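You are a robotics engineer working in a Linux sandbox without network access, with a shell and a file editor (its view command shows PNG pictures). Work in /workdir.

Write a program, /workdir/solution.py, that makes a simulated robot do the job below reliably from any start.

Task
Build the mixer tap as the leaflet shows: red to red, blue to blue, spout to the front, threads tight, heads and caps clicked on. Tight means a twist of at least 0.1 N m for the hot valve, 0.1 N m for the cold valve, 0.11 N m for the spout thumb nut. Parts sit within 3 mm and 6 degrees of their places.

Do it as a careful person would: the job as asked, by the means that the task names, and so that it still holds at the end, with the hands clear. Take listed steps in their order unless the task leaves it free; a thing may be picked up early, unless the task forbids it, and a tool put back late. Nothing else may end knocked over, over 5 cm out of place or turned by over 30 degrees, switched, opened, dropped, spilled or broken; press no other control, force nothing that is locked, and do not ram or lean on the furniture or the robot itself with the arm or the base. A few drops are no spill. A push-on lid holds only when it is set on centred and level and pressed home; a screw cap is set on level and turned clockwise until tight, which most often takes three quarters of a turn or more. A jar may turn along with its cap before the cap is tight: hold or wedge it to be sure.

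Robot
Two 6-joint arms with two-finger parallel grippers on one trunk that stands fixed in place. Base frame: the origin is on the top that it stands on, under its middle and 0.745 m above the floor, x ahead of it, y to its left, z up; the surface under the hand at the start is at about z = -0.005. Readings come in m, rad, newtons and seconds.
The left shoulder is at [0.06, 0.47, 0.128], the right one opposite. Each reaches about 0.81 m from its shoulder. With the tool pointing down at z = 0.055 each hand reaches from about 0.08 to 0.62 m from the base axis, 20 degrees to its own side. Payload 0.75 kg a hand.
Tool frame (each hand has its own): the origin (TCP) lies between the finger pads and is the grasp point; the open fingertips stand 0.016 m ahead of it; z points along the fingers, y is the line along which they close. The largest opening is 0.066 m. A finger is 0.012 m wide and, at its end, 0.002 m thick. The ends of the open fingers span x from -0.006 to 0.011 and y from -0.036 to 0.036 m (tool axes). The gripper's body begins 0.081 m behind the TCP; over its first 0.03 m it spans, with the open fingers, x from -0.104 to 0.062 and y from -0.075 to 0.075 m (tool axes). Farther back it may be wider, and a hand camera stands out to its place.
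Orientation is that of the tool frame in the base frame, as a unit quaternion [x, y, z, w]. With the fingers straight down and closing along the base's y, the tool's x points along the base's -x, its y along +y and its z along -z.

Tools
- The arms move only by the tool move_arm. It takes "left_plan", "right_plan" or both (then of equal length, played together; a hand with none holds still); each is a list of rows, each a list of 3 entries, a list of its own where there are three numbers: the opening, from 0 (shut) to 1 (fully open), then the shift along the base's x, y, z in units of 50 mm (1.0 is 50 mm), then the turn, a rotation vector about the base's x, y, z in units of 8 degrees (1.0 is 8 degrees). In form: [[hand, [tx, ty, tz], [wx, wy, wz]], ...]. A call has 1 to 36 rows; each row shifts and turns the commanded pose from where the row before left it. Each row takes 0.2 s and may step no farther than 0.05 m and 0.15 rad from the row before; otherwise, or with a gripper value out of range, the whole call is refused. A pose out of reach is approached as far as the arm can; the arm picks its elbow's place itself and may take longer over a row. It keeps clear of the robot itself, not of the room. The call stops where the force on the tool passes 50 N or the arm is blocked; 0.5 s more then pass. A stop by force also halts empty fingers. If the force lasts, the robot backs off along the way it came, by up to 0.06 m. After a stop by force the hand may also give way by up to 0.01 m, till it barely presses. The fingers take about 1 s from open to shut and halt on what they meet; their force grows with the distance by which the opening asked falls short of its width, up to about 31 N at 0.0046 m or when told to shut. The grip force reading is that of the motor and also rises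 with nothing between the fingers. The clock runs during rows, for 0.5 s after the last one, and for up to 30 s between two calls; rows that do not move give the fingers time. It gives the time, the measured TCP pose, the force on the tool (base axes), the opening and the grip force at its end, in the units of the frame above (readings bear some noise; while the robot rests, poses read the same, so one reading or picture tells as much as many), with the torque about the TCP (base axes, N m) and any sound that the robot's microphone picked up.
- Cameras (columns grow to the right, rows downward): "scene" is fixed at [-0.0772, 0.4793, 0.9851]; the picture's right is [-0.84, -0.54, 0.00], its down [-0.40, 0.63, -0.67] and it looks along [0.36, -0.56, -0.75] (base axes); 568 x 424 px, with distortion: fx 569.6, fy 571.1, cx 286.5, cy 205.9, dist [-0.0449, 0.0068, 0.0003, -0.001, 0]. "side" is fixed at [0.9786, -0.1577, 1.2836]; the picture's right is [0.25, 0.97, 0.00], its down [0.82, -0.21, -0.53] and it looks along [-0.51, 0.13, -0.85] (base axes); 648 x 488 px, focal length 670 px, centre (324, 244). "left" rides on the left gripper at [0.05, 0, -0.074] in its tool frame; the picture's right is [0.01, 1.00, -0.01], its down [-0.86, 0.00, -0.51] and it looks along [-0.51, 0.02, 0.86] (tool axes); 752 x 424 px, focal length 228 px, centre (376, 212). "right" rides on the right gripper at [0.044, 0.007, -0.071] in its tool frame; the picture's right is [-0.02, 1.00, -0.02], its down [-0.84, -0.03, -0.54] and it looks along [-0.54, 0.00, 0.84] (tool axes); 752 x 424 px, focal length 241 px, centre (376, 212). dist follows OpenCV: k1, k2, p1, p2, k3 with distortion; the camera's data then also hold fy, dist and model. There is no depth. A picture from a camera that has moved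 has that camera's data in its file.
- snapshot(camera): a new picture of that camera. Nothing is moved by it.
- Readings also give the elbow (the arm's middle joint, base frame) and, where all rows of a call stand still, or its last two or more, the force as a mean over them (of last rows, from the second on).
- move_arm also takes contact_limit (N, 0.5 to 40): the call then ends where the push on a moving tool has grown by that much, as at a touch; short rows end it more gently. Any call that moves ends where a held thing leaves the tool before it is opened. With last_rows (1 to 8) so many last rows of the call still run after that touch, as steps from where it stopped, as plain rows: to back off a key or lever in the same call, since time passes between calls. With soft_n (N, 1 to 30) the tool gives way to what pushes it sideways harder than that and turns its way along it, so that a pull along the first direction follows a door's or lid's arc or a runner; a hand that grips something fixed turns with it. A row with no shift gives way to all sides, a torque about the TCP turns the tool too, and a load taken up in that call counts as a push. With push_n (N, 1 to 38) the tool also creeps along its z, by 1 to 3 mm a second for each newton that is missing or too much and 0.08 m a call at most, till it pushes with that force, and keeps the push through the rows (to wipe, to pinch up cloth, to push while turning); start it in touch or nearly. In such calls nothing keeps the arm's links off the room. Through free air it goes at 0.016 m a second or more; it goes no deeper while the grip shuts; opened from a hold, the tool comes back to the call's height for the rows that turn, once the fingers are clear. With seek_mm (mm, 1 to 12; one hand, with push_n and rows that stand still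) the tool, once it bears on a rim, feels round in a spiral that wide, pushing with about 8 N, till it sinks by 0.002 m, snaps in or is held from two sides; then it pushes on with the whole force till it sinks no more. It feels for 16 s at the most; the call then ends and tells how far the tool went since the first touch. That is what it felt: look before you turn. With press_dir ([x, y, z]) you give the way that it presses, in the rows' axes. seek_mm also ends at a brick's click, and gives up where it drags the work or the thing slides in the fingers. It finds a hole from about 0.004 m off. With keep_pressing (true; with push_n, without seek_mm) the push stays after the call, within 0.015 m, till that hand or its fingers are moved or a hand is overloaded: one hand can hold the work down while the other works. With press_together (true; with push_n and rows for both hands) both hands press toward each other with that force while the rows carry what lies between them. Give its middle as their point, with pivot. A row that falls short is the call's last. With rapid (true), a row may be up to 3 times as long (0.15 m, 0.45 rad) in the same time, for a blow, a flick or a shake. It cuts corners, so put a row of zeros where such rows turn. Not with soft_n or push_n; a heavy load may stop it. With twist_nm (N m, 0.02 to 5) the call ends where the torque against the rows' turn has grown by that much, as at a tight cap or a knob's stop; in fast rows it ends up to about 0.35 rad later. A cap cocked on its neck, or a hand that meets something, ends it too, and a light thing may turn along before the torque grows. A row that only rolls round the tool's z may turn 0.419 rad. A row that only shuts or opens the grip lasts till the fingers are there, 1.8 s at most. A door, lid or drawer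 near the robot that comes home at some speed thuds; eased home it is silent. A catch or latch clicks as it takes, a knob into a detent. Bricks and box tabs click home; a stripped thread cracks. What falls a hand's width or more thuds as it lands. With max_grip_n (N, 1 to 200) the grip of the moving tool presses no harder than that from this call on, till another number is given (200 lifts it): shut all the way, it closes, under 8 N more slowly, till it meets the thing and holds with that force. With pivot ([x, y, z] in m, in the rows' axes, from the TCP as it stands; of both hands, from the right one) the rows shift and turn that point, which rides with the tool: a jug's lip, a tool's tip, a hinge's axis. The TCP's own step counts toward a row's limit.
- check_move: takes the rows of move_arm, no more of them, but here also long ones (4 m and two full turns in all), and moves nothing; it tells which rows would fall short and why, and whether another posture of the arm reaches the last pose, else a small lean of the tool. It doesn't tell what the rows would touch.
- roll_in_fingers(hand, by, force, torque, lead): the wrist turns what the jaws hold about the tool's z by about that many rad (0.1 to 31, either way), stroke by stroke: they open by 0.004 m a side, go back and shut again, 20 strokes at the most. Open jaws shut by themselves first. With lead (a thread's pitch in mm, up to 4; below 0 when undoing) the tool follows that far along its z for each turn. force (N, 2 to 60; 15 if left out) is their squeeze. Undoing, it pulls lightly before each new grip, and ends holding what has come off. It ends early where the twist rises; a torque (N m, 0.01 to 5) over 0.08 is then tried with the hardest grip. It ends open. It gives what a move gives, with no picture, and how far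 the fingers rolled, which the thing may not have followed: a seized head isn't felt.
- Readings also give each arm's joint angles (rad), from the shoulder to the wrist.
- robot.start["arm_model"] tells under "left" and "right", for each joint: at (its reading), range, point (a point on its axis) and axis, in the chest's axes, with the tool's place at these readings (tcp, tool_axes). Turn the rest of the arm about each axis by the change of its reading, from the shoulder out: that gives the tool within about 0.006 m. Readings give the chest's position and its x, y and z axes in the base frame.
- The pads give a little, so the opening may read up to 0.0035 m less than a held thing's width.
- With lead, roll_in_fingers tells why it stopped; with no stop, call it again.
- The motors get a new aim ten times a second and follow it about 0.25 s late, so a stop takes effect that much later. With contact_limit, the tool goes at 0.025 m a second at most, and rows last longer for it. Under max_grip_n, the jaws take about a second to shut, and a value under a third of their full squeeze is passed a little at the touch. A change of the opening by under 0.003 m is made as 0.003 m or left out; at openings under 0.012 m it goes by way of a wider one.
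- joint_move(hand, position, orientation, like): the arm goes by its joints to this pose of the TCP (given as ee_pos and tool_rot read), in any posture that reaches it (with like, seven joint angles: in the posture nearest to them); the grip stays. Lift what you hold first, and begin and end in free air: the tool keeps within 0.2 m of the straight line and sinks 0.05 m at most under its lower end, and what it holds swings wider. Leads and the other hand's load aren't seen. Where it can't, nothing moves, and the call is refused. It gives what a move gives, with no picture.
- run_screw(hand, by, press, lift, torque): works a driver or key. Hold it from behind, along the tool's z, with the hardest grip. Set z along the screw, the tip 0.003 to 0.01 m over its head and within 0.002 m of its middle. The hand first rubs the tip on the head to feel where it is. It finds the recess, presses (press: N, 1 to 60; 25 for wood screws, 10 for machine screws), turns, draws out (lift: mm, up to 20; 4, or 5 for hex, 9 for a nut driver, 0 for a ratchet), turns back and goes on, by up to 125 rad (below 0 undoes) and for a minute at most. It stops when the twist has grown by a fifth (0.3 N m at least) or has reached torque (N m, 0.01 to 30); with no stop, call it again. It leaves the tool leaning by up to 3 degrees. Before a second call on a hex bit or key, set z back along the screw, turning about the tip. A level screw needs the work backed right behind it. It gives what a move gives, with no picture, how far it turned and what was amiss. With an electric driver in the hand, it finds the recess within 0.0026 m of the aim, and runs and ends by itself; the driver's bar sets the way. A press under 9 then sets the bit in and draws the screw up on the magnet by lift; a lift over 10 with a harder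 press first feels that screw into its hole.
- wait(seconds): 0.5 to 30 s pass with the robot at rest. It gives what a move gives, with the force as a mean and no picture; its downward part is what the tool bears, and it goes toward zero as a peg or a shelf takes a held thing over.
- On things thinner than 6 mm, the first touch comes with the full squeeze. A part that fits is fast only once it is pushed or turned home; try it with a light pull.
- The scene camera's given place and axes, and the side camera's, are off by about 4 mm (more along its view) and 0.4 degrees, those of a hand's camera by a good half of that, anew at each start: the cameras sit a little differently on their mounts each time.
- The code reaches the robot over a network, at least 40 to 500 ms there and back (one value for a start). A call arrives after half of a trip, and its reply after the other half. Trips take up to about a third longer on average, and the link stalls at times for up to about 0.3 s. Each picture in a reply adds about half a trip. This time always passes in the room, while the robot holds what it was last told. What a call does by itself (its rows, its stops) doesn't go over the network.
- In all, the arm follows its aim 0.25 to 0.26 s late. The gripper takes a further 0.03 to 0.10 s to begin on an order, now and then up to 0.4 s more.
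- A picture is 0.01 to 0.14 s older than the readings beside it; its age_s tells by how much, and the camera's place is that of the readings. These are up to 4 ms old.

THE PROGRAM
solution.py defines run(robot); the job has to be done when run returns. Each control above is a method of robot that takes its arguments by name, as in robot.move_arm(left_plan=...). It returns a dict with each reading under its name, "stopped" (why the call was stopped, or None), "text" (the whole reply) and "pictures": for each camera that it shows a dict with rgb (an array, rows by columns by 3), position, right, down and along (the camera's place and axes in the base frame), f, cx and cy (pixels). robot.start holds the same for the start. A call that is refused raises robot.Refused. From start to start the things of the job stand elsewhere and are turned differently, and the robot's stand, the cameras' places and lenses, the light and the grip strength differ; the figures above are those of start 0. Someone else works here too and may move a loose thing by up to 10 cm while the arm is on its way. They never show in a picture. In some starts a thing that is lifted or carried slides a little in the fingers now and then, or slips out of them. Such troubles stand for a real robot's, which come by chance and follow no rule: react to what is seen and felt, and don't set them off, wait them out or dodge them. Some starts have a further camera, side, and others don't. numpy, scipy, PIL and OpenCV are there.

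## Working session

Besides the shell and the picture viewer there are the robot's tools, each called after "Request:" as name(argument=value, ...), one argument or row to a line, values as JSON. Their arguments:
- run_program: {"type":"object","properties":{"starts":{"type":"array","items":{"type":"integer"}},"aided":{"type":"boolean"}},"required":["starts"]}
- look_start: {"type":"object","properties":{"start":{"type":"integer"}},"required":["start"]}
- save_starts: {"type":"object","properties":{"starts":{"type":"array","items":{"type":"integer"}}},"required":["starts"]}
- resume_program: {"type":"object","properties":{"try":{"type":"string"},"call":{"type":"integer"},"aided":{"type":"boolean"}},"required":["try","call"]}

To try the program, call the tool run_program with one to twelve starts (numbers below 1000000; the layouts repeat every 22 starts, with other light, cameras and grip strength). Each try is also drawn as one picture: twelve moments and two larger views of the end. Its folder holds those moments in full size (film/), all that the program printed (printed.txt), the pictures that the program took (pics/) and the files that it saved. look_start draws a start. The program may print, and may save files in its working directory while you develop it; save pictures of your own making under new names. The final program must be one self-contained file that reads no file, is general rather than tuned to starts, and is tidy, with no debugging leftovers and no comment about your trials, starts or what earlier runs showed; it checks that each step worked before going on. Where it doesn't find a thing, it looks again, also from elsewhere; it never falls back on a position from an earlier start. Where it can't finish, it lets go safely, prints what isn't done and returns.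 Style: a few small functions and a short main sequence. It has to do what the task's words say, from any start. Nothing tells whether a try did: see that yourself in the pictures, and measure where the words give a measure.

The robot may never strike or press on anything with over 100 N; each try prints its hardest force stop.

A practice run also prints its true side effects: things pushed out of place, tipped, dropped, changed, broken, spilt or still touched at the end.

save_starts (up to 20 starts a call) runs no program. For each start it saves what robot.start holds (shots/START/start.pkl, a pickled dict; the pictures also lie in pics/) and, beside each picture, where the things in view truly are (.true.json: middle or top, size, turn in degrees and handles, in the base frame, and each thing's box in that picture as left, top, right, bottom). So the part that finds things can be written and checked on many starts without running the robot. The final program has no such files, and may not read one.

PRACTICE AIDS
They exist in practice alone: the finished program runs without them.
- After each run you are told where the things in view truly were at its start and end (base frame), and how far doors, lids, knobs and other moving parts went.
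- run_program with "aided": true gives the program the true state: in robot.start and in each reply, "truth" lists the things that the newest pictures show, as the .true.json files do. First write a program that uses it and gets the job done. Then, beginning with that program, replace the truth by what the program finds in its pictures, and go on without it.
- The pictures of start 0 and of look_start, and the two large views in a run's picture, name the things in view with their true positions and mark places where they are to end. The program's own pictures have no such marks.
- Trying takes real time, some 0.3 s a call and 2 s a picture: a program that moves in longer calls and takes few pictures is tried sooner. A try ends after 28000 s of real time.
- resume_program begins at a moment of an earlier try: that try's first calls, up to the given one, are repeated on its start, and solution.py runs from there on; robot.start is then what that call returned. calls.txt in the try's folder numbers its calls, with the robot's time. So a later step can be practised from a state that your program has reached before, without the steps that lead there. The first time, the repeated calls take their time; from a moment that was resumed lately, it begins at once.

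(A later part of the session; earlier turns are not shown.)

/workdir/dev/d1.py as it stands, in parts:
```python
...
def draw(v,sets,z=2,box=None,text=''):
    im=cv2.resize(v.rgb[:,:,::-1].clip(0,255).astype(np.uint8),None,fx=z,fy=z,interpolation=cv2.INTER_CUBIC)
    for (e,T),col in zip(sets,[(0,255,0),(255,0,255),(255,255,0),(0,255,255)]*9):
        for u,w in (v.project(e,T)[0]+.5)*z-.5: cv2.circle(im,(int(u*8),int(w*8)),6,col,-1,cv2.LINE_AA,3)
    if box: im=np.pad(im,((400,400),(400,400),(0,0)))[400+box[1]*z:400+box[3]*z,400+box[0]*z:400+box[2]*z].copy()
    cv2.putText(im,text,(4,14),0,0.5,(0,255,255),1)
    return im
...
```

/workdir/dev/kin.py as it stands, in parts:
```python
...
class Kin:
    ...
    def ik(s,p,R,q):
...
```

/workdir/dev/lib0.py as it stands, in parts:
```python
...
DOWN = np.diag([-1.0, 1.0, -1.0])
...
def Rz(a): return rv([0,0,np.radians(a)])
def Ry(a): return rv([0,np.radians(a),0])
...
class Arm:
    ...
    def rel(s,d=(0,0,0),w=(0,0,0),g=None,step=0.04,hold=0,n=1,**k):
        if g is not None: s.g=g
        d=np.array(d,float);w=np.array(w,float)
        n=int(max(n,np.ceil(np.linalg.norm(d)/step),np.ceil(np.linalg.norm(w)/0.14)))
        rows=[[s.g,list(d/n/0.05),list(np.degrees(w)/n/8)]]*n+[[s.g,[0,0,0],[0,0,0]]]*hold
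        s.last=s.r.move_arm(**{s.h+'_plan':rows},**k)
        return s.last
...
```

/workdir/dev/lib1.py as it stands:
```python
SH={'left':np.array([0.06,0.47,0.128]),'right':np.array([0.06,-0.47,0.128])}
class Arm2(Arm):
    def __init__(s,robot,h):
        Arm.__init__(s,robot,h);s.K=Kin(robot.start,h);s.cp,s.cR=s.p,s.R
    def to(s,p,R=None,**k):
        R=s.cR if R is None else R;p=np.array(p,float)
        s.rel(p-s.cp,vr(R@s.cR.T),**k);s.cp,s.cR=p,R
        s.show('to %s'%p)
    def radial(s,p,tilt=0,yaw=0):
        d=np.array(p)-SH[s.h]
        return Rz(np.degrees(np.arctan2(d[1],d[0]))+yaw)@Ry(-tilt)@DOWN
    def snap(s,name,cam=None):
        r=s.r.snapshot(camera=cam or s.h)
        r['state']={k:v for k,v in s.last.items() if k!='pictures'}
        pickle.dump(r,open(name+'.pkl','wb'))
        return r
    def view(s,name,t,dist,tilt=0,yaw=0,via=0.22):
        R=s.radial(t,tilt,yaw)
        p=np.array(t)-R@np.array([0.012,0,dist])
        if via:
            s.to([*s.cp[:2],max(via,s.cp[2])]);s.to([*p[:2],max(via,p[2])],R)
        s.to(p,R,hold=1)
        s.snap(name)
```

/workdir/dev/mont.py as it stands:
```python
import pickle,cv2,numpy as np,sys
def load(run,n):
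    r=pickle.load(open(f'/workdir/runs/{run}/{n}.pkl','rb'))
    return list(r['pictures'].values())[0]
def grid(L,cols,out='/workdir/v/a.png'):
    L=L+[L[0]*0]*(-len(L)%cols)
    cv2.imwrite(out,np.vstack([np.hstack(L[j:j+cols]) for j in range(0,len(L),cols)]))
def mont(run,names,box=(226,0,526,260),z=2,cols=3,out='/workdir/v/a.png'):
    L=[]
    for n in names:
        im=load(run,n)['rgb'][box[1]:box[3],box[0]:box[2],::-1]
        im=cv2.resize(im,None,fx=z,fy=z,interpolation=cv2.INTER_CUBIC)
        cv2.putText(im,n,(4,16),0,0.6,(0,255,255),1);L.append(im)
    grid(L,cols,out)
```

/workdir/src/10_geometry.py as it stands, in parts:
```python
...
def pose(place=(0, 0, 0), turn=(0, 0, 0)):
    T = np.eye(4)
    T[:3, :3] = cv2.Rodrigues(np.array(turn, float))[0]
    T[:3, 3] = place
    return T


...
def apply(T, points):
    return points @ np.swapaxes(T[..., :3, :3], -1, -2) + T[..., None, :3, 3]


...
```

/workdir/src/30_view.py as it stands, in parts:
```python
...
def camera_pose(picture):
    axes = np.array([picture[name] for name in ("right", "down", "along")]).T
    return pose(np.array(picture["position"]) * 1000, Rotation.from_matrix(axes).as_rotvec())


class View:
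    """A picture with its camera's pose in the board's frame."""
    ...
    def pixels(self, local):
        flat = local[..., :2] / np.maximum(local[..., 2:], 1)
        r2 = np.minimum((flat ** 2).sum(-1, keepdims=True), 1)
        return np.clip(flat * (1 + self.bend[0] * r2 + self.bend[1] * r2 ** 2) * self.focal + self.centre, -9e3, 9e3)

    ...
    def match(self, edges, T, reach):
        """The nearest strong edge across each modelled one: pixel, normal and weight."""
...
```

```bash
cd /workdir && cat runs/009_start0/o.txt; python -c "
import pickle
r=pickle.load(open('runs/010_start0/right3.pkl','rb'))
print({k:v for k,v in r['pictures']['right'].items() if k!='rgb'});print({k:v for k,v in r['state'].items() if k!='truth'})"
```

```text
rep c [0 0 0 0 0 0] q [-4  8 -3  0  7 -9] p [-0.4 -1.4 -2.4] [-0.3 -0.8  1.7] [-0.07 -0.1   0.1 ]
rep c [0 0 0 0 0 0] q [ 0  6  0 -2  0 -4] p [-0.  -0.6 -2.6] [1.4 0.3 3.4] [-0.06  0.01  0.1 ]
rep c [0 0 0 0 0 0] q [-4  8  6 -2  0 -4] p [-1.2 -2.  -4.4] [2.3 0.2 2.9] [0.02 0.08 0.06]
rep c [0 0 0 0 0 0] q [-2 13 -5  0  5 -8] p [ 0.7 -1.1 -3.2] [-0.5 -1.2  1.2] [-0.06 -0.08  0.11]
rep c [0 0 0 0 0 0] q [-2  6  2 -2  0 -1] p [-0.3 -0.8 -3.4] [ 1.3 -1.1  2.5] [-0.06 -0.1   0.13]
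j4 c [0 0 0 0 2 0] q [-2  6  2 -2  0 -4] p [-0.2 -0.8 -3.4] [ 1.6 -0.5  2.9] [0.04 0.01 0.04]
j4 c [0 0 0 0 4 0] q [-2 10  2  2  5 -8] p [-1.4 -0.  -4.5] [3.7 0.1 2.9] [-0.08  0.11  0.08]
j4 c [0 0 0 0 6 0] q [-2 10  4 -2  4 -6] p [-1.6 -0.8 -5.1] [ 2.3 -0.3  2.9] [0.05 0.09 0.1 ]
j4 c [0 0 0 0 8 0] q [ 0 10  4  0  9 -9] p [-2.7 -0.4 -5.1] [-1.  -0.4  0.5] [ 0.05 -0.1   0.07]
j4 c [ 0  0  0  0 10  0] q [-2 10  6  2  7 -4] p [-2.8 -0.3 -5.4] [ 2.9 -0.   2.9] [-0.04  0.08  0.09]
j4 c [ 0  0  0  0 12  0] q [-2 10  6 -2 10 -1] p [-3.  -0.9 -5.5] [ 1.9 -0.9  3.2] [0.09 0.09 0.07]
j4 c [ 0  0  0  0 14  0] q [ 0 12  6  0 17 -4] p [-4.6 -0.5 -5.7] [-3.9 -0.5  0. ] [ 0.05 -0.13  0.07]
j4 c [ 0  0  0  0 16  0] q [-2 12  6 -2 16  1] p [-4.3 -0.8 -5.8] [ 0.7 -1.   1.3] [ 0.06 -0.01  0.09]
j4 c [ 0  0  0  0 14  0] q [ -2  12   6   0  12 -11] p [-3.4 -0.4 -5.9] [ 4.3 -0.   2.6] [-0.05  0.1   0.06]
j4 c [ 0  0  0  0 12  0] q [-2 12  6 -2 10  1] p [-3.  -0.7 -5.9] [1.7 0.1 1.2] [ 0.07 -0.01  0.04]
j4 c [ 0  0  0  0 10  0] q [-2 12  6  2  7 -6] p [-2.4 -0.3 -6. ] [4.1 0.1 2.5] [-0.07  0.1   0.09]
j4 c [0 0 0 0 8 0] q [-2 12  6  0  5 -9] p [-2.  -0.6 -6. ] [4.3 0.6 1.9] [-0.07  0.11  0.07]
j4 c [0 0 0 0 6 0] q [ -2  12   6   0   4 -11] p [-1.7 -0.4 -6. ] [ 4.6 -1.   2.2] [-0.07  0.12  0.11]
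j4 c [0 0 0 0 4 0] q [-2 12  6  0  2 -6] p [-1.4 -0.5 -5.9] [3.3 0.1 2.6] [-0.05  0.1   0.1 ]
j4 c [0 0 0 0 2 0] q [-2 12  6 -2  0 -4] p [-1.1 -1.  -5.8] [ 0.7 -1.3  0.4] [ 0.06 -0.01  0.08]
rep c [0 0 0 0 0 0] q [ 0  8  4  0  2 -4] p [-0.9 -0.2 -3.8] [-1.   0.4  0.7] [-0.05 -0.09  0.08]
j1 c [0 2 0 0 0 0] q [ 0 10  4  0  5 -4] p [-1.7 -0.3 -5.1] [-2.8 -0.7  0.6] [ 0.09 -0.09  0.12]
j1 c [0 4 0 0 0 0] q [ 0 12  4  0  2 -9] p [-0.9 -0.1 -5.6] [0.9 0.1 2.9] [0.07 0.02 0.04]
j1 c [0 6 0 0 0 0] q [ 0 13  4  0  2  1] p [-0.9 -0.3 -6.4] [-0.6 -1.4  1.3] [ 0.05 -0.06  0.05]
j1 c [0 8 0 0 0 0] q [  0  15   4   3   2 -11] p [-0.9  0.3 -7.1] [0.9 0.5 2.7] [-0.07  0.01  0.1 ]
j1 c [ 0 10  0  0  0  0] q [ 0 17  4  2  2 -6] p [-1.   0.1 -7.7] [-1.3 -0.7  2.8] [ 0.06 -0.03  0.07]
j1 c [ 0 12  0  0  0  0] q [ 0 18  4  0  2 -8] p [-0.9 -0.1 -8.4] [-0.1  0.1  2. ] [ 0.06 -0.05  0.06]
j1 c [ 0 14  0  0  0  0] q [ 0 20  4 -2  2 -6] p [-0.8 -0.4 -9.4] [-0.3 -1.3  2. ] [ 0.06 -0.01  0.08]
j1 c [ 0 16  0  0  0  0] q [ 0 22  4  0  2 -8] p [-0.7 -0.2 -9.8] [-0.3  0.2  2.4] [ 0.06 -0.05  0.06]
j1 c [ 0 14  0  0  0  0] q [ 0 22  7  2 -5 -4] p [ -0.5  -0.  -11.4] [ 4.  -0.2  2.7] [-0.07  0.13  0.1 ]
j1 c [ 0 11  0  0  0  0] q [  0  22   7   2   2 -11] p [ -1.5   0.3 -11. ] [4.4 0.5 1.4] [-0.04  0.05  0.12]
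j1 c [0 8 0 0 0 0] q [ 0 22  7 -2 -2 -1] p [ -1.2  -0.5 -11.1] [ 1.3 -0.   0.7] [-0.07 -0.11 -0.03]
j1 c [0 5 0 0 0 0] q [ 0 22  7  0  0 -9] p [ -1.4  -0.2 -11.1] [ 3.1 -0.3  0.9] [-0.03  0.04  0.07]
j1 c [0 2 0 0 0 0] q [ 0 22  7  0 -2 -6] p [ -1.2  -0.2 -11.1] [6.1 0.  1.1] [-0.04  0.07  0.1 ]
j1 c [ 0 -1  0  0  0  0] q [ 0 22  7  0  0 -8] p [ -1.4  -0.2 -11.1] [ 5.7 -0.1  0.3] [-0.02 -0.11  0.05]
j1 c [ 0 -4  0  0  0  0] q [ 0 20  7  0  0 -4] p [ -1.7  -0.4 -10.2] [ 5.2  0.  -1. ] [-0.06 -0.07  0.1 ]
j1 c [ 0 -7  0  0  0  0] q [ 0 17  7  0  2 -6] p [-1.9 -0.4 -8.8] [ 3.3 -0.5 -0.3] [-0.02 -0.11  0.08]
j1 c [  0 -10   0   0   0   0] q [ 0 13  9  0  4 -4] p [-2.5 -0.6 -7.7] [ 2.7 -0.1 -2.2] [-0.05 -0.09  0.12]
j1 c [  0 -13   0   0   0   0] q [ 0 10  9  0 -2 -2] p [-1.4 -0.3 -6.2] [ 9.6 -0.6  0.4] [0.08 0.11 0.04]
rep c [0 0 0 0 0 0] q [-2 10 -1 -2  4 -8] p [-0.2 -1.  -3.4] [ 1.4 -0.5  2.9] [-0.09 -0.16  0.09]
rep2 c [0 0 0 0 0 0] q [-2 10 -1  0  7 -6] p [-0.6 -0.9 -3.4] [-1.6 -0.   1. ] [-0.05 -0.12  0.09]
rep2 c [0 0 0 0 0 0] q [-4  5  2  0  2 -8] p [-0.5 -1.6 -2.2] [ 1.  -0.1  3.6] [-0.06 -0.    0.1 ]
rep2 c [0 0 0 0 0 0] q [-4  6  2 -2  0 -9] p [-0.2 -1.8 -3.1] [-0.2 -1.1  2.7] [-0.06 -0.07  0.11]
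rep2 c [0 0 0 0 0 0] q [-2  5  2 -3  0 -2] p [-0.2 -1.2 -2.8] [0.9 0.2 1.9] [-0.01 -0.08  0.08]
rep2 c [0 0 0 0 0 0] q [-6  5  4 -3 -3 -8] p [-0.2 -2.4 -3.1] [ 1.  -1.   2.7] [-0.03 -0.05  0.06]
rep2 c [0 0 0 0 0 0] q [-2  6  2 -2  0 -6] p [-0.3 -0.7 -3.2] [ 2.6 -0.   2.7] [-0.07  0.03  0.07]
{'position': array([ 0.2524, -0.2261,  0.2517]), 'right': array([-0.7744,  0.6326,  0.0091]), 'down': array([0.5373, 0.65  , 0.5375]), 'along': array([ 0.3341,  0.4212, -0.8432]), 'f': 241.3, 'cx': 376.0, 'cy': 212.0, 'age_s': 0.045}
{'stopped': None, 'text': "time_s: 115.0\nleft_ee_pos: [0.2991, 0.4497, 0.272]\nleft_tool_rot: [-0.001, 1.0, 0.001, -0.015]\nleft_wrist_force: [-1.6, -0.8, -5.7]\nleft_mean force: [-1.59, -1.0, -4.89]\nleft_ft_torque: [0.02, -0.1, 0.13]\nleft_opening: 0.066\nleft_gripper_force: 0.1\nleft_joint angles: [0.084, -0.365, 0.0, 1.794, 0.0, 1.742, 0.086]\nleft_elbow: [0.0089, 0.4742, 0.4301]\nright_ee_pos: [0.2861, -0.1962, 0.1811]\nright_tool_rot: [-0.439, 0.898, -0.003, 0.001]\nright_wrist_force: [4.7, 7.1, 1.7]\nright_mean force: [5.15, 7.19, 2.33]\nright_ft_torque: [-0.07, 0.09, -0.09]\nright_opening: 0.066\nright_gripper_force: 0.0\nright_joint angles: [0.885, -0.003, 0.0, 1.731, -0.007, 1.412, -0.024]\nright_elbow: [0.0971, -0.4249, 0.428]\nright joints allow a turn about the tool's z of: [2.967, -2.967]\nchest position: [-0.0001, -0.0, 0.128]\nchest axes: [[1.0, 0.0, 0.0], [0.0, 1.0, 0.0], [0.0, 0.0, 1.0]]", 'time_s': 115.0, 'left_ee_pos': [0.2991, 0.4497, 0.272], 'left_tool_rot': [-0.001, 1.0, 0.001, -0.015], 'left_wrist_force': [-1.6, -0.8, -5.7], 'left_mean force': [-1.59, -1.0, -4.89], 'left_ft_torque': [0.02, -0.1, 0.13], 'left_opening': 0.066, 'left_gripper_force': 0.1, 'left_joint angles': [0.084, -0.365, 0.0, 1.794, 0.0, 1.742, 0.086], 'left_elbow':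 [0.0089, 0.4742, 0.4301], 'right_ee_pos': [0.2861, -0.1962, 0.1811], 'right_tool_rot': [-0.439, 0.898, -0.003, 0.001], 'right_wrist_force': [4.7, 7.1, 1.7], 'right_mean force': [5.15, 7.19, 2.33], 'right_ft_torque': [-0.07, 0.09, -0.09], 'right_opening': 0.066, 'right_gripper_force': 0.0, 'right_joint angles': [0.885, -0.003, 0.0, 1.731, -0.007, 1.412, -0.024], 'right_elbow': [0.0971, -0.4249, 0.428], "right joints allow a turn about the tool's z of": [2.967, -2.967], 'chest position': [-0.0001, -0.0, 0.128], 'chest axes': [[1.0, 0.0, 0.0], [0.0, 1.0, 0.0], [0.0, 0.0, 1.0]]}
```

```bash
cd /workdir && cat > dev/e5.py <<'EOF'
def run(robot):
    pickle.dump(robot.start,open('start.pkl','wb'))
    arms={h:Arm2(robot,h) for h in ('left','right')}
    f=open('o.txt','w')
    def jm(a,p,R):
        q=a.K.ik(np.array(p),R,a.K.ik(np.array(p),a.radial(p),a.K.at))
        a.last=robot.joint_move(hand=a.h,position=list(p),orientation=list(Rot.from_matrix(R).as_quat()),like=list(np.insert(q,2,0)))
    for h,sg in (('left',1),('right',-1)):
        a=arms[h];jm(a,[.33,sg*.47,.25],DOWN);jm(a,[.33,sg*.47,.08],Ry(15)@DOWN)
        for k,g in enumerate((1,.75,.5,.25,0)):
            a.rel(g=g,hold=3);a.snap(f'{h}{k}');print(h,g,a.last[h+'_opening'],a.last[h+'_gripper_force'],a.last['time_s'],file=f)
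        a.rel(g=1,hold=2);jm(a,[.33,sg*.47,.25],DOWN)
    a=arms['right'];a.snap('scene','scene')
    jm(a,[.22,-.1,.25],DOWN);a.rel(hold=1);a.snap('pole0')
    jm(a,[.22,-.1,.25],Rz(-20)@Ry(10)@DOWN);a.rel(hold=1);a.snap('pole1')
    jm(a,[.22,-.1,.25],DOWN)
    for x in (.16,.13,.1,.07,.04):
        for z in (.2,.04):
            r=robot.check_move(right_plan=[[1,[0,2,(z-.25)/.05],[0,0,0]],[1,[(x-.22)/.05,0,0],[0,0,0]]]);print(x,z,r,file=f)
    f.close()
EOF
cat dev/lib0.py dev/kin.py dev/lib1.py dev/e5.py > solution.py; cd dev; python -c "
from mont import *
import os
L=[cv2.imread(f'/workdir/shots/{i}/pics/000_scene.png') for i in (2,13,17,7,16,21)]
grid(L,3)"
```

```text
(no output)
```

Request:
run_program(
  starts=[13,2,1,11],
  aided=true,
)

```text
start 13: the program ran to its end; ended at 48 s after 46 calls; force stops 0; side effects: none; picture: runs/012_start13/film.png
truly, at the start (base frame, m): valve seal middle [0.185, 0.081, 0.017], turned 99.0 degrees; valve shroud middle [0.249, 0.205, 0.018], turned 96.0 degrees; valve seal middle [0.202, -0.106, 0.017], turned 114.0 degrees; valve shroud middle [0.351, 0.143, 0.018], turned -108.0 degrees; spout bearing middle [0.263, -0.253, 0.017], turned 87.0 degrees; swivel spout middle [0.381, 0.0, 0.036], turned 6.0 degrees; hot valve middle [0.073, 0.152, 0.008], turned 44.0 degrees; hot tap head middle [0.305, -0.167, 0.023], turned -178.0 degrees; hot index cap middle [0.189, 0.004, 0.015], turned 38.0 degrees; cold valve middle [0.387, -0.251, 0.022], turned -81.0 degrees; cold tap head middle [0.375, -0.145, 0.023], turned 75.0 degrees; cold index cap middle [0.215, -0.025, 0.015], turned -20.0 degrees; spout thumb nut middle [0.446, -0.231, 0.009], turned -35.0 degrees; mixer body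 middle [0.287, -0.004, 0.078], turned -85.0 degrees; mixer tap board middle [0.287, -0.004, 0.018], turned -85.0 degrees; mixer tap leaflet middle [0.557, 0.03, 0.129], turned -85.0 degrees
truly, at the end (base frame, m): valve seal middle [0.185, 0.081, 0.017], turned 99.0 degrees; valve shroud middle [0.249, 0.205, 0.018], turned 96.0 degrees; valve seal middle [0.202, -0.106, 0.017], turned 114.0 degrees; valve shroud middle [0.351, 0.143, 0.018], turned -108.0 degrees; spout bearing middle [0.263, -0.253, 0.017], turned 87.0 degrees; swivel spout middle [0.381, 0.0, 0.036], turned 6.0 degrees; hot valve middle [0.073, 0.152, 0.008], turned 44.0 degrees; hot tap head middle [0.305, -0.167, 0.023], turned -178.0 degrees; hot index cap middle [0.189, 0.004, 0.015], turned 38.0 degrees; cold valve middle [0.387, -0.251, 0.022], turned -81.0 degrees; cold tap head middle [0.375, -0.145, 0.023], turned 75.0 degrees; cold index cap middle [0.215, -0.025, 0.015], turned -20.0 degrees; spout thumb nut middle [0.446, -0.231, 0.009], turned -35.0 degrees; mixer body middle [0.287, -0.004, 0.078], turned -85.0 degrees; mixer tap board middle [0.287, -0.004, 0.018], turned -85.0 degrees; mixer tap leaflet middle [0.557, 0.03, 0.129], turned -85.0 degrees

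start 2: the program ran to its end; ended at 37 s after 46 calls; force stops 0; side effects: none; picture: runs/012_start2/film.png
truly, at the start (base frame, m): valve seal middle [0.228, 0.097, 0.023], turned 66.0 degrees; valve shroud middle [0.419, 0.101, 0.024], turned 39.0 degrees; valve seal middle [0.207, -0.11, 0.023], turned -78.0 degrees; valve shroud middle [0.278, -0.178, 0.024], turned -121.0 degrees; spout bearing middle [0.242, -0.282, 0.023], turned 87.0 degrees; swivel spout middle [0.424, -0.032, 0.044], turned -5.0 degrees; hot valve middle [0.215, 0.234, 0.025], turned 170.0 degrees; hot tap head middle [0.357, -0.209, 0.029], turned 30.0 degrees; hot index cap middle [0.235, 0.022, 0.02], turned 21.0 degrees; cold valve middle [0.196, -0.247, 0.025], turned -31.0 degrees; cold tap head middle [0.297, 0.149, 0.029], turned 113.0 degrees; cold index cap middle [0.214, -0.04, 0.02], turned 107.0 degrees; spout thumb nut middle [0.34, -0.295, 0.022], turned -11.0 degrees; mixer body middle [0.321, -0.017, 0.09], turned -96.0 degrees; mixer tap board middle [0.321, -0.017, 0.024], turned -96.0 degrees; mixer tap leaflet middle [0.586, -0.06, 0.132], turned -95.0 degrees
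truly, at the end (base frame, m): valve seal middle [0.228, 0.097, 0.023], turned 66.0 degrees; valve shroud middle [0.419, 0.101, 0.024], turned 39.0 degrees; valve seal middle [0.207, -0.11, 0.023], turned -78.0 degrees; valve shroud middle [0.278, -0.178, 0.024], turned -121.0 degrees; spout bearing middle [0.242, -0.282, 0.023], turned 87.0 degrees; swivel spout middle [0.424, -0.032, 0.044], turned -5.0 degrees; hot valve middle [0.215, 0.234, 0.025], turned 170.0 degrees; hot tap head middle [0.357, -0.209, 0.029], turned 30.0 degrees; hot index cap middle [0.235, 0.022, 0.02], turned 21.0 degrees; cold valve middle [0.196, -0.247, 0.025], turned -31.0 degrees; cold tap head middle [0.297, 0.149, 0.029], turned 113.0 degrees; cold index cap middle [0.214, -0.04, 0.02], turned 107.0 degrees; spout thumb nut middle [0.34, -0.295, 0.022], turned -11.0 degrees; mixer body middle [0.321, -0.017, 0.09], turned -96.0 degrees; mixer tap board middle [0.321, -0.017, 0.024], turned -96.0 degrees; mixer tap leaflet middle [0.586, -0.06, 0.132], turned -95.0 degrees

start 1: the program ran to its end; ended at 40 s after 46 calls; force stops 0; side effects: none; picture: runs/012_start1/film.png
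truly, at the start (base frame, m): valve seal middle [0.095, 0.063, 0.013], turned 101.0 degrees; valve shroud middle [0.197, 0.138, 0.014], turned -42.0 degrees; valve seal middle [0.101, -0.141, 0.013], turned -89.0 degrees; valve shroud middle [0.181, -0.205, 0.014], turned -106.0 degrees; spout bearing middle [0.156, -0.302, 0.014], turned 94.0 degrees; swivel spout middle [0.301, -0.038, 0.034], turned 2.0 degrees; hot valve middle [0.125, 0.257, 0.016], turned 110.0 degrees; hot tap head middle [0.272, 0.123, 0.019], turned 130.0 degrees; hot index cap middle [0.095, -0.02, 0.011], turned -120.0 degrees; cold valve middle [0.313, -0.352, 0.007], turned -47.0 degrees; cold tap head middle [0.273, -0.237, 0.019], turned 99.0 degrees; cold index cap middle [0.099, -0.071, 0.011], turned -60.0 degrees; spout thumb nut middle [0.099, -0.321, 0.012], turned 27.0 degrees
truly, at the end (base frame, m): valve seal middle [0.095, 0.063, 0.013], turned 101.0 degrees; valve shroud middle [0.197, 0.138, 0.014], turned -42.0 degrees; valve seal middle [0.101, -0.141, 0.013], turned -89.0 degrees; valve shroud middle [0.181, -0.205, 0.014], turned -106.0 degrees; spout bearing middle [0.156, -0.302, 0.014], turned 94.0 degrees; swivel spout middle [0.301, -0.038, 0.034], turned 2.0 degrees; hot valve middle [0.125, 0.257, 0.016], turned 110.0 degrees; hot tap head middle [0.272, 0.123, 0.019], turned 130.0 degrees; hot index cap middle [0.095, -0.02, 0.011], turned -120.0 degrees; cold valve middle [0.313, -0.352, 0.007], turned -47.0 degrees; cold tap head middle [0.273, -0.237, 0.019], turned 99.0 degrees; cold index cap middle [0.099, -0.071, 0.011], turned -60.0 degrees; spout thumb nut middle [0.099, -0.321, 0.012], turned 27.0 degrees; mixer body middle [0.2, -0.035,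 0.079], turned -88.0 degrees; mixer tap board middle [0.2, -0.035, 0.014], turned -88.0 degrees; mixer tap leaflet middle [0.457, -0.063, 0.123], turned -88.0 degrees

start 11: the program ran to its end; ended at 40 s after 46 calls; force stops 0; side effects: none; picture: runs/012_start11/film.png
truly, at the start (base frame, m): valve seal middle [0.163, 0.037, 0.017], turned -97.0 degrees; valve shroud middle [0.33, 0.115, 0.018], turned 86.0 degrees; valve seal middle [0.169, -0.17, 0.017], turned 84.0 degrees; valve shroud middle [0.234, -0.246, 0.018], turned -156.0 degrees; spout bearing middle [0.226, -0.336, 0.017], turned 87.0 degrees; swivel spout middle [0.374, -0.066, 0.038], turned 2.0 degrees; hot valve middle [0.152, 0.168, 0.019], turned -175.0 degrees; hot tap head middle [0.361, 0.064, 0.023], turned -24.0 degrees; hot index cap middle [0.166, -0.018, 0.014], turned 59.0 degrees; cold valve middle [0.198, -0.427, 0.007], turned -112.0 degrees; cold tap head middle [0.381, -0.236, 0.023], turned 9.0 degrees; cold index cap middle [0.18, -0.118, 0.014], turned -87.0 degrees; spout thumb nut middle [0.388, -0.313, 0.016], turned -148.0 degrees
truly, at the end (base frame, m): valve seal middle [0.163, 0.037, 0.017], turned -97.0 degrees; valve shroud middle [0.33, 0.115, 0.018], turned 86.0 degrees; valve seal middle [0.169, -0.17, 0.017], turned 84.0 degrees; valve shroud middle [0.234, -0.246, 0.018], turned -156.0 degrees; spout bearing middle [0.226, -0.336, 0.017], turned 87.0 degrees; swivel spout middle [0.374, -0.066, 0.038], turned 2.0 degrees; hot valve middle [0.152, 0.168, 0.019], turned -175.0 degrees; hot tap head middle [0.361, 0.064, 0.023], turned -24.0 degrees; hot index cap middle [0.166, -0.018, 0.014], turned 59.0 degrees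; cold valve middle [0.198, -0.427, 0.007], turned -112.0 degrees; cold tap head middle [0.381, -0.236, 0.023], turned 9.0 degrees; cold index cap middle [0.18, -0.118, 0.014], turned -87.0 degrees; spout thumb nut middle [0.388, -0.313, 0.016], turned -148.0 degrees; mixer body middle [0.27, -0.064, 0.084], turned -88.0 degrees; mixer tap board middle [0.27, -0.064, 0.018], turned -88.0 degrees; mixer tap leaflet middle [0.527, -0.051, 0.126], turned -90.0 degrees
```

View /workdir/v/a.png

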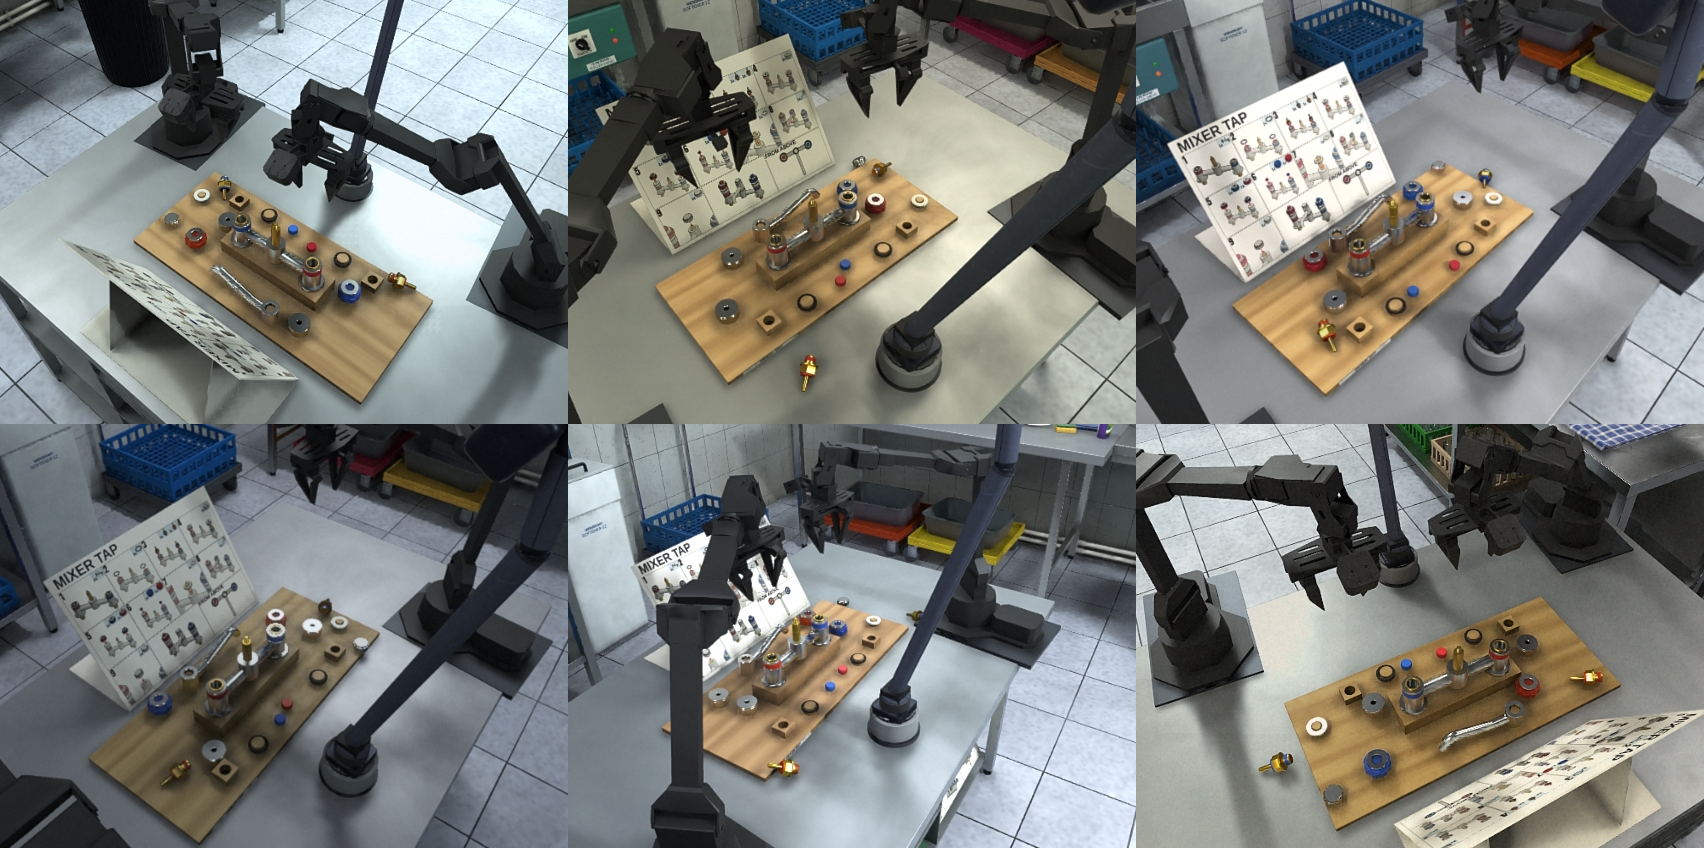

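```bash
cd /workdir/dev && cut -c1-330 ../runs/012_start1/o.txt; python -c "
from mont import *
L=[load('012_start1',n)['rgb'][:,:,::-1] for n in ('left0','left2','right3','right4','pole0')]
L.append(np.pad(load('012_start1','scene')['rgb'][:,:,::-1],((0,0),(0,184),(0,0))))
grid(L,2)"
```

```text
left 1 0.066 0.1 3.8
left 0.75 0.05 0.1 5.8
left 0.5 0.033 0.0 7.7
left 0.25 0.017 0.0 9.6
left 0 0.0 25.7 11.7
right 1 0.066 0.1 19.6
right 0.75 0.05 0.0 21.5
right 0.5 0.033 0.0 23.4
right 0.25 0.017 0.0 25.3
right 0 0.0 26.1 27.4
0.16 0.2 {'stopped': None, 'text': 'every row is in reach', 'every row is in reach': '', 'truth': [{'name': 'valve seal', 'centre': [0.095, 0.063, 0.013], 'size': [0.039, 0.039, 0.004], 'yaw': 101.0, 'tilt': 0, 'foot_top_z': [0.011, 0.015]}, {'name': 'valve shroud', 'centre': [0.197, 0.138, 0.014], 'size': [0.044, 0.044, 0.022],
0.16 0.04 {'stopped': None, 'text': 'every row is in reach', 'every row is in reach': '', 'truth': [{'name': 'valve seal', 'centre': [0.095, 0.063, 0.013], 'size': [0.039, 0.039, 0.004], 'yaw': 101.0, 'tilt': 0, 'foot_top_z': [0.011, 0.015]}, {'name': 'valve shroud', 'centre': [0.197, 0.138, 0.014], 'size': [0.044, 0.044, 0.022]
0.13 0.2 {'stopped': None, 'text': 'every row is in reach', 'every row is in reach': '', 'truth': [{'name': 'valve seal', 'centre': [0.095, 0.063, 0.013], 'size': [0.039, 0.039, 0.004], 'yaw': 101.0, 'tilt': 0, 'foot_top_z': [0.011, 0.015]}, {'name': 'valve shroud', 'centre': [0.197, 0.138, 0.014], 'size': [0.044, 0.044, 0.022],
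0.13 0.04 {'stopped': None, 'text': 'every row is in reach', 'every row is in reach': '', 'truth': [{'name': 'valve seal', 'centre': [0.095, 0.063, 0.013], 'size': [0.039, 0.039, 0.004], 'yaw': 101.0, 'tilt': 0, 'foot_top_z': [0.011, 0.015]}, {'name': 'valve shroud', 'centre': [0.197, 0.138, 0.014], 'size': [0.044, 0.044, 0.022]
0.1 0.2 {'stopped': None, 'text': 'every row is in reach', 'every row is in reach': '', 'truth': [{'name': 'valve seal', 'centre': [0.095, 0.063, 0.013], 'size': [0.039, 0.039, 0.004], 'yaw': 101.0, 'tilt': 0, 'foot_top_z': [0.011, 0.015]}, {'name': 'valve shroud', 'centre': [0.197, 0.138, 0.014], 'size': [0.044, 0.044, 0.022], 
0.1 0.04 {'stopped': None, 'text': 'every row is in reach', 'every row is in reach': '', 'truth': [{'name': 'valve seal', 'centre': [0.095, 0.063, 0.013], 'size': [0.039, 0.039, 0.004], 'yaw': 101.0, 'tilt': 0, 'foot_top_z': [0.011, 0.015]}, {'name': 'valve shroud', 'centre': [0.197, 0.138, 0.014], 'size': [0.044, 0.044, 0.022],
0.07 0.2 {'stopped': None, 'text': 'every row is in reach', 'every row is in reach': '', 'truth': [{'name': 'valve seal', 'centre': [0.095, 0.063, 0.013], 'size': [0.039, 0.039, 0.004], 'yaw': 101.0, 'tilt': 0, 'foot_top_z': [0.011, 0.015]}, {'name': 'valve shroud', 'centre': [0.197, 0.138, 0.014], 'size': [0.044, 0.044, 0.022],
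0.07 0.04 {'stopped': None, 'text': "right hand would fall short: row 2 (row 2: the arm would meet the robot's body; short by 0.005 m and 0.0 rad; no clear posture reaches the last pose from here; it does with the tool turned by [-0.262, 0.0, 0.0] rad about the base axes)", 'right hand would fall short': "row 2 (row 2: the arm w
0.04 0.2 {'stopped': None, 'text': 'every row is in reach', 'every row is in reach': '', 'truth': [{'name': 'valve seal', 'centre': [0.095, 0.063, 0.013], 'size': [0.039, 0.039, 0.004], 'yaw': 101.0, 'tilt': 0, 'foot_top_z': [0.011, 0.015]}, {'name': 'valve shroud', 'centre': [0.197, 0.138, 0.014], 'size': [0.044, 0.044, 0.022],
0.04 0.04 {'stopped': None, 'text': "right hand would fall short: row 2 (row 2: the arm would meet the robot's body; short by 0.036 m and 0.0 rad; no clear posture reaches the last pose from here)", 'right hand would fall short': "row 2 (row 2: the arm would meet the robot's body; short by 0.036 m and 0.0 rad; no clear posture r
```

View /workdir/v/a.png

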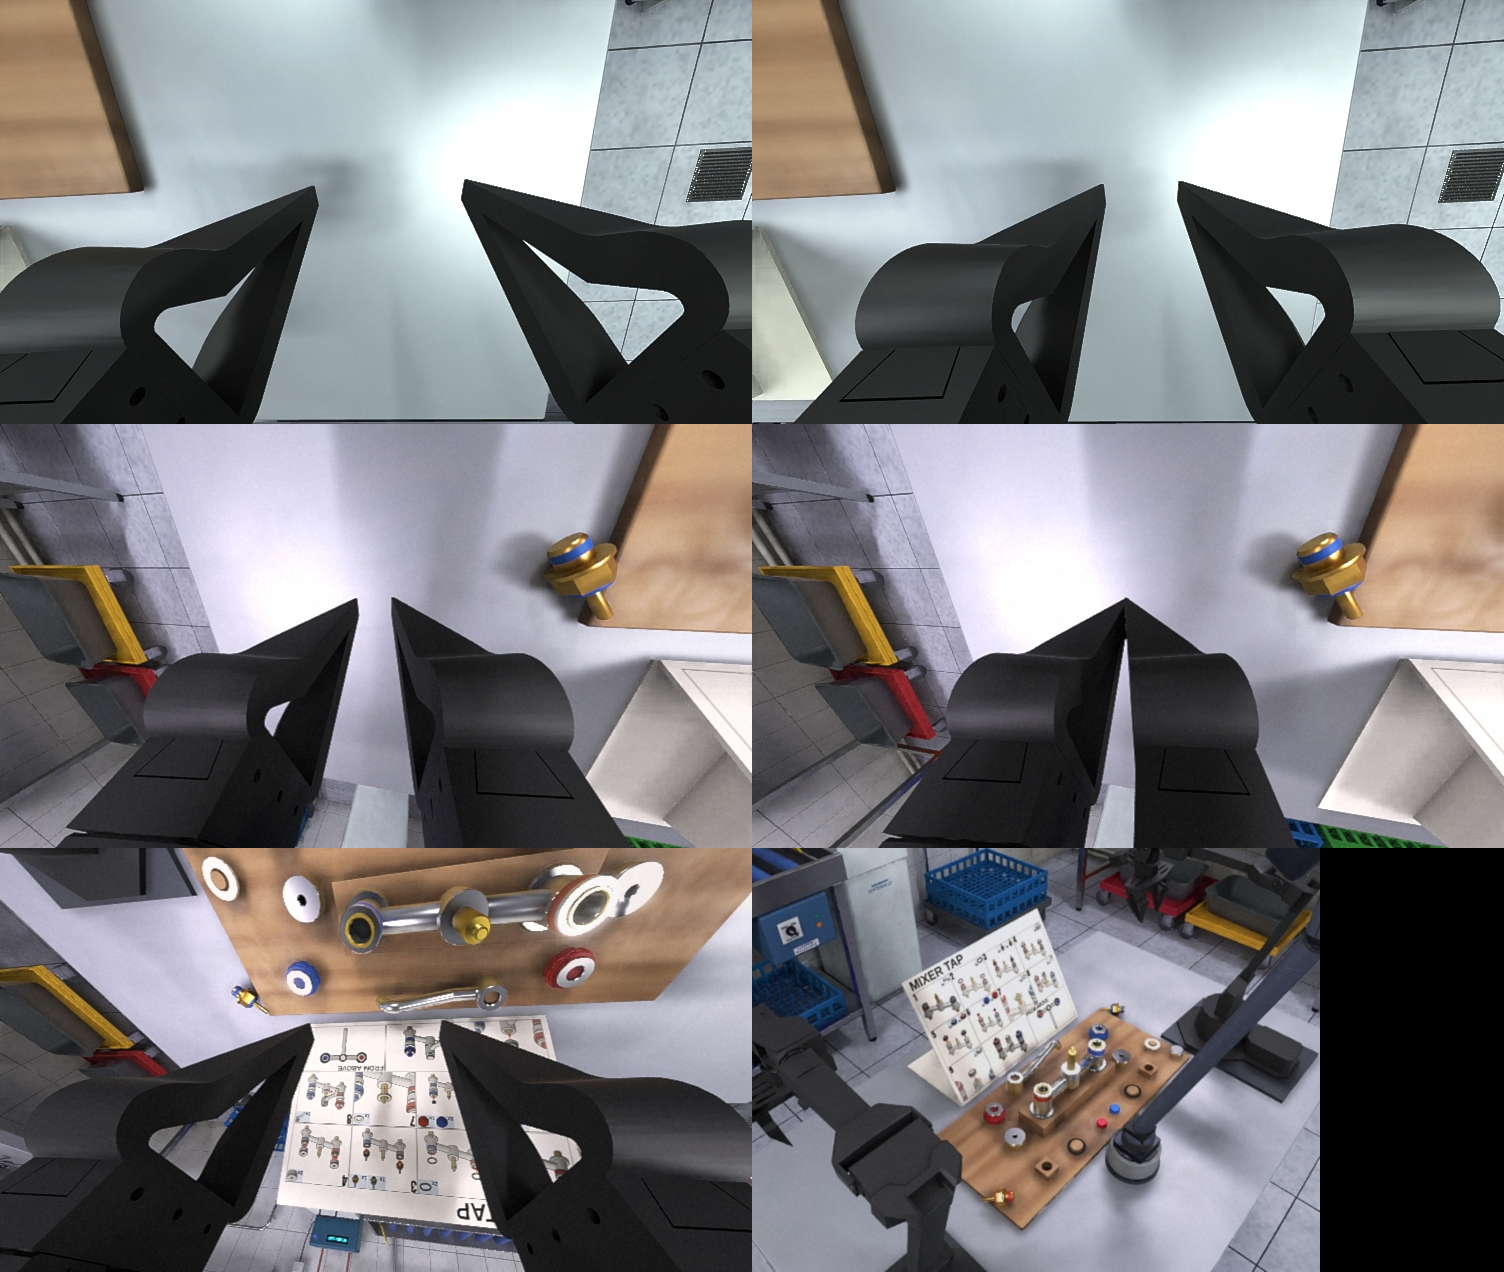

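```bash
cd /workdir/dev && cat > f1.py <<'EOF'
from d1 import *
from scipy.optimize import least_squares
def scene(i):
    p=pickle.load(open(f'../shots/{i}/start.pkl','rb'))['pictures']['scene'];return View(p,camera_pose(p))
L=[]
for i in (2,13,16,21,0,7):
    v=scene(i);im=v.rgb[:,:,::-1].clip(0,255).astype(np.uint8).copy();im=(255*(im/255)**.6).astype(np.uint8)
    def pl(P,c):
        cv2.polylines(im,[(v.pixels(apply(inv(v.T),np.array(P,float)))*8).astype(np.int32)],False,c,1,cv2.LINE_AA,3)
    a=np.linspace(0,6.29,30)
    for z in (0,100,200,300,400): pl(np.c_[50*np.cos(a),50*np.sin(a),a*0+z],(0,255,0))
    for sg in (1,-1):
        pl([(60+x,sg*470+y,0) for x,y in ((100,100),(100,-100),(-100,-100),(-100,100),(100,100))],(0,255,255))
        pl(np.c_[60+70*np.cos(a),sg*470+70*np.sin(a),a*0+80],(255,0,255))
    L.append(im)
grid(L,3)
EOF
python f1.py
```

```text
(no output)
```

View /workdir/v/a.png

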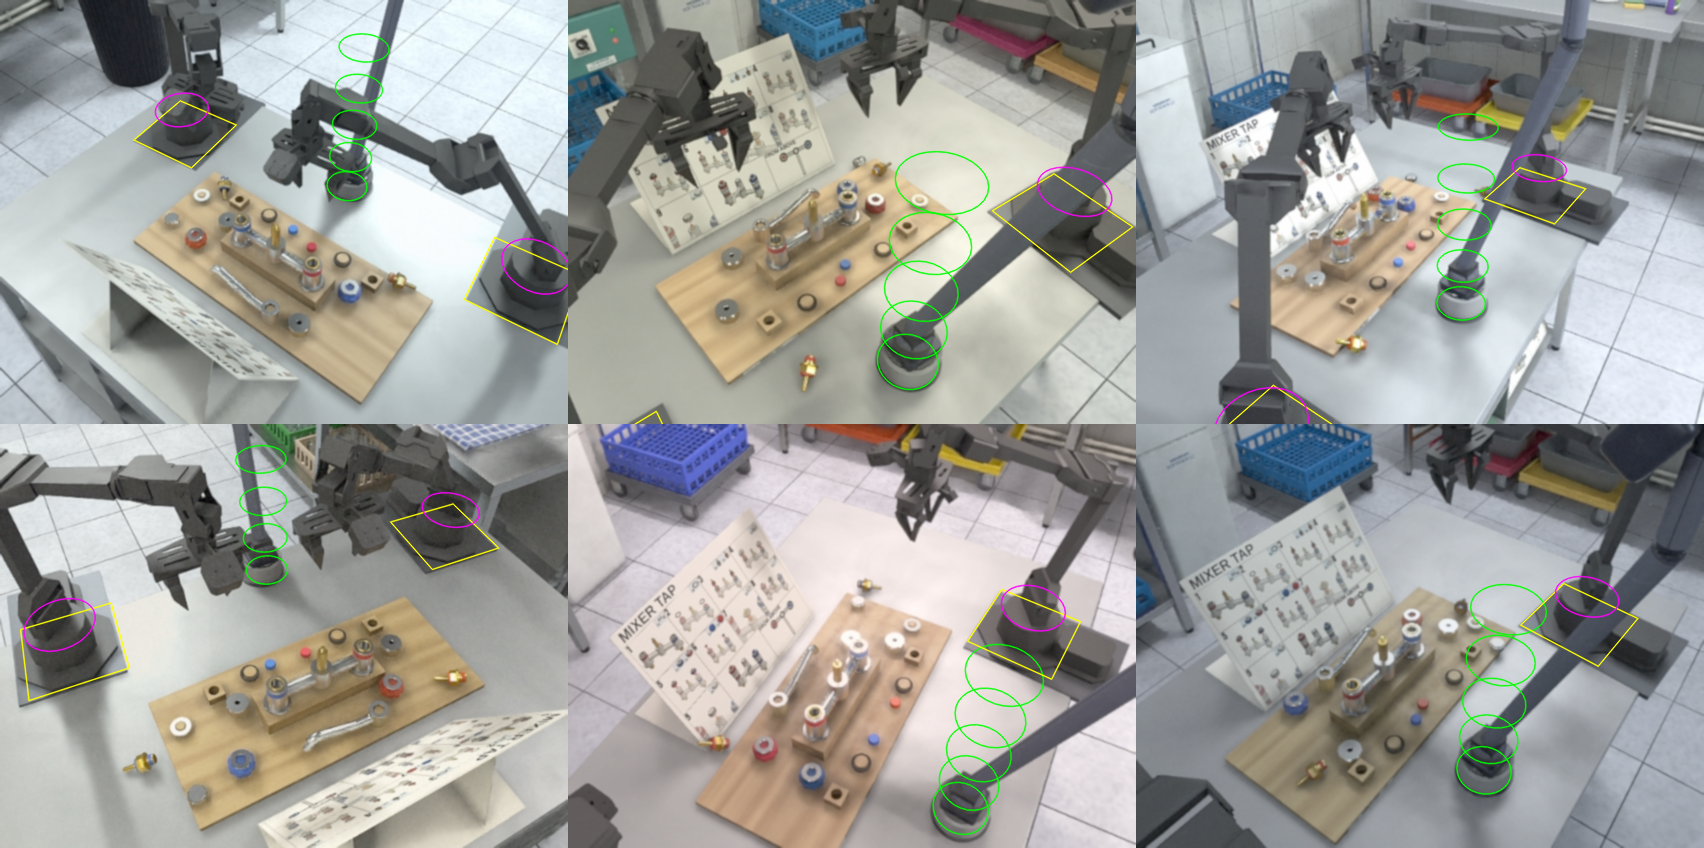

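```bash
cd /workdir/dev && cat > f2.py <<'EOF'
from d1 import *
from scipy.optimize import least_squares
V=[];cam=0
def mk(pic,st,h):
    return View(pic,inv(pose(np.array(st[h+'_ee_pos'])*1e3,Rotation.from_quat(st[h+'_tool_rot']).as_rotvec()))@camera_pose(pic))
for st in (13,2,1,11):
    for h in ('left','right'):
        for k,g in enumerate((1,.75,.5,.25)):
            r=pickle.load(open(f'../runs/012_start{st}/{h}{k}.pkl','rb'));v=mk(r['pictures'][h],r['state'],h);v.du=v.dv=v.log=None
            if k: v.T=V[-1][0].T
            V.append((v,g*66.2,cam))
        cam+=1
for st in (0,3,4,5,6,7,8,9,10,12,14,15,16,17,18,19,20):
    S=pickle.load(open(f'../shots/{st}/start.pkl','rb'))
    for h in ('left','right'):
        v=mk(S['pictures'][h],S,h);v.du=v.dv=v.log=None;V.append((v,66.2,cam));cam+=1
def edges(p,o):
    P=p.reshape(-1,3);rows=[]
    for s in (1,-1):
        for a,b,out,n in ((0,1,(1,.3,.3),12),(2,3,(0,-1,.3),4),(3,4,(-.3,-1,0),12)):
            A,B=(P[[a,b]]+Y*o/2)*(1,s,1);t=np.linspace(.08 if n>4 else .25,.92 if n>4 else .75,n)[:,None]
            rows.append(np.hstack(np.broadcast_arrays(A+t*(B-A),(B-A)*.01,np.array(out)*(1,s,1),np.array(DARK))))
    return np.vstack(rows)
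p0=np.array([(13,14,-20),(6,1.5,16),(6,0,16),(-6,0,16),(-11,.5,-20)],float).ravel()
sg=np.r_[[5,5,.01,2,2,2,2,2,2,2,2,2,5,5,.01],np.tile([2,2,3,.004,.004,.004],cam)]
x=np.zeros(len(sg))
def corr(x,c): return pose(x[15+6*c:18+6*c],x[18+6*c:21+6*c])
for reach in (12,8,5,3,2):
    M=[v.match(edges(p0+x[:15],o),v.T@inv(v.T@corr(x,c)),reach) for v,o,c in V]
    def res(x):
        E={o:edges(p0+x[:15],o)[:,:3] for o in set(o for _,o,_ in V)}
        return np.r_[np.concatenate([((v.pixels(apply(inv(v.T@corr(x,c)),E[o]))-f)*n).sum(1)*w/(reach*.15) for (v,o,c),(f,n,w) in zip(V,M)]),x/sg]
    sp=np.zeros((len(V)*56+len(x),len(x)));sp[:,:15]=1;sp[-len(x):]=np.eye(len(x))
    for i,(_,_,c) in enumerate(V): sp[i*56:i*56+56,15+6*c:21+6*c]=1
    r=least_squares(res,x,x_scale=sg,loss='soft_l1',jac_sparsity=sp,max_nfev=40,tr_options=dict(atol=1e-10,btol=1e-10,maxiter=3000));x=r.x
    print(reach,np.median(np.abs(r.fun))*reach*.15,(p0+x[:15]))
C=x[15:].reshape(-1,6);print(C.mean(0),C.std(0)*[1,1,1,1e3,1e3,1e3]);print(C[8:12],C[18:20])
grid([draw(v,[(edges(p0+x[:15],o),v.T@inv(v.T@corr(x,c)))],2,(226,130,526,330)) for v,o,c in V[0:32:7]+V[40:41]],3)
EOF
time python f2.py
```

```text
12 0.41660897892441473 [ 12.74  20.33 -20.     6.05  -0.88  26.22 -51.08  -0.04  19.77  -3.95   0.59  16.26 -15.75   3.71 -20.  ]
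8 0.20161498624871457 [ 15.01  17.87 -20.     4.93  -0.2   26.73   5.51   8.56  37.6   -5.75   1.1    8.23 -16.11   4.15 -20.  ]
5 0.14839261666825798 [ 15.22  16.94 -20.     7.39   3.44  15.65   2.35   1.44  16.42  -2.88   0.35  16.31 -15.91   4.06 -20.  ]
3 0.1221797255962287 [ 14.97  17.49 -20.     7.39   2.84  16.05   5.93   1.07  16.94  -2.63   0.28  16.59 -15.93   4.03 -20.  ]
2 0.10455511600159144 [ 14.96  17.77 -20.     6.54   0.61  20.81   5.04   0.19  16.68  -2.42   0.24  16.64 -15.92   4.04 -20.  ]
[-0.5  -0.92  0.23 -0.01  0.   -0.  ] [ 1.66  4.21  4.2  36.84  9.35  7.2 ]
[[ -1.6    1.68  -0.39   0.     0.     0.  ]
 [  0.3  -12.55  10.06  -0.12  -0.01  -0.01]
 [  0.88   1.18  -0.41  -0.     0.01   0.  ]
 [ -0.44   0.22  -2.17  -0.    -0.     0.  ]] [[-1.55  2.08 -4.52 -0.    0.   -0.  ]
 [ 0.3   1.24 -0.13 -0.   -0.   -0.  ]]
real	0m14.903s
user	0m14.748s
sys	0m0.335s
```

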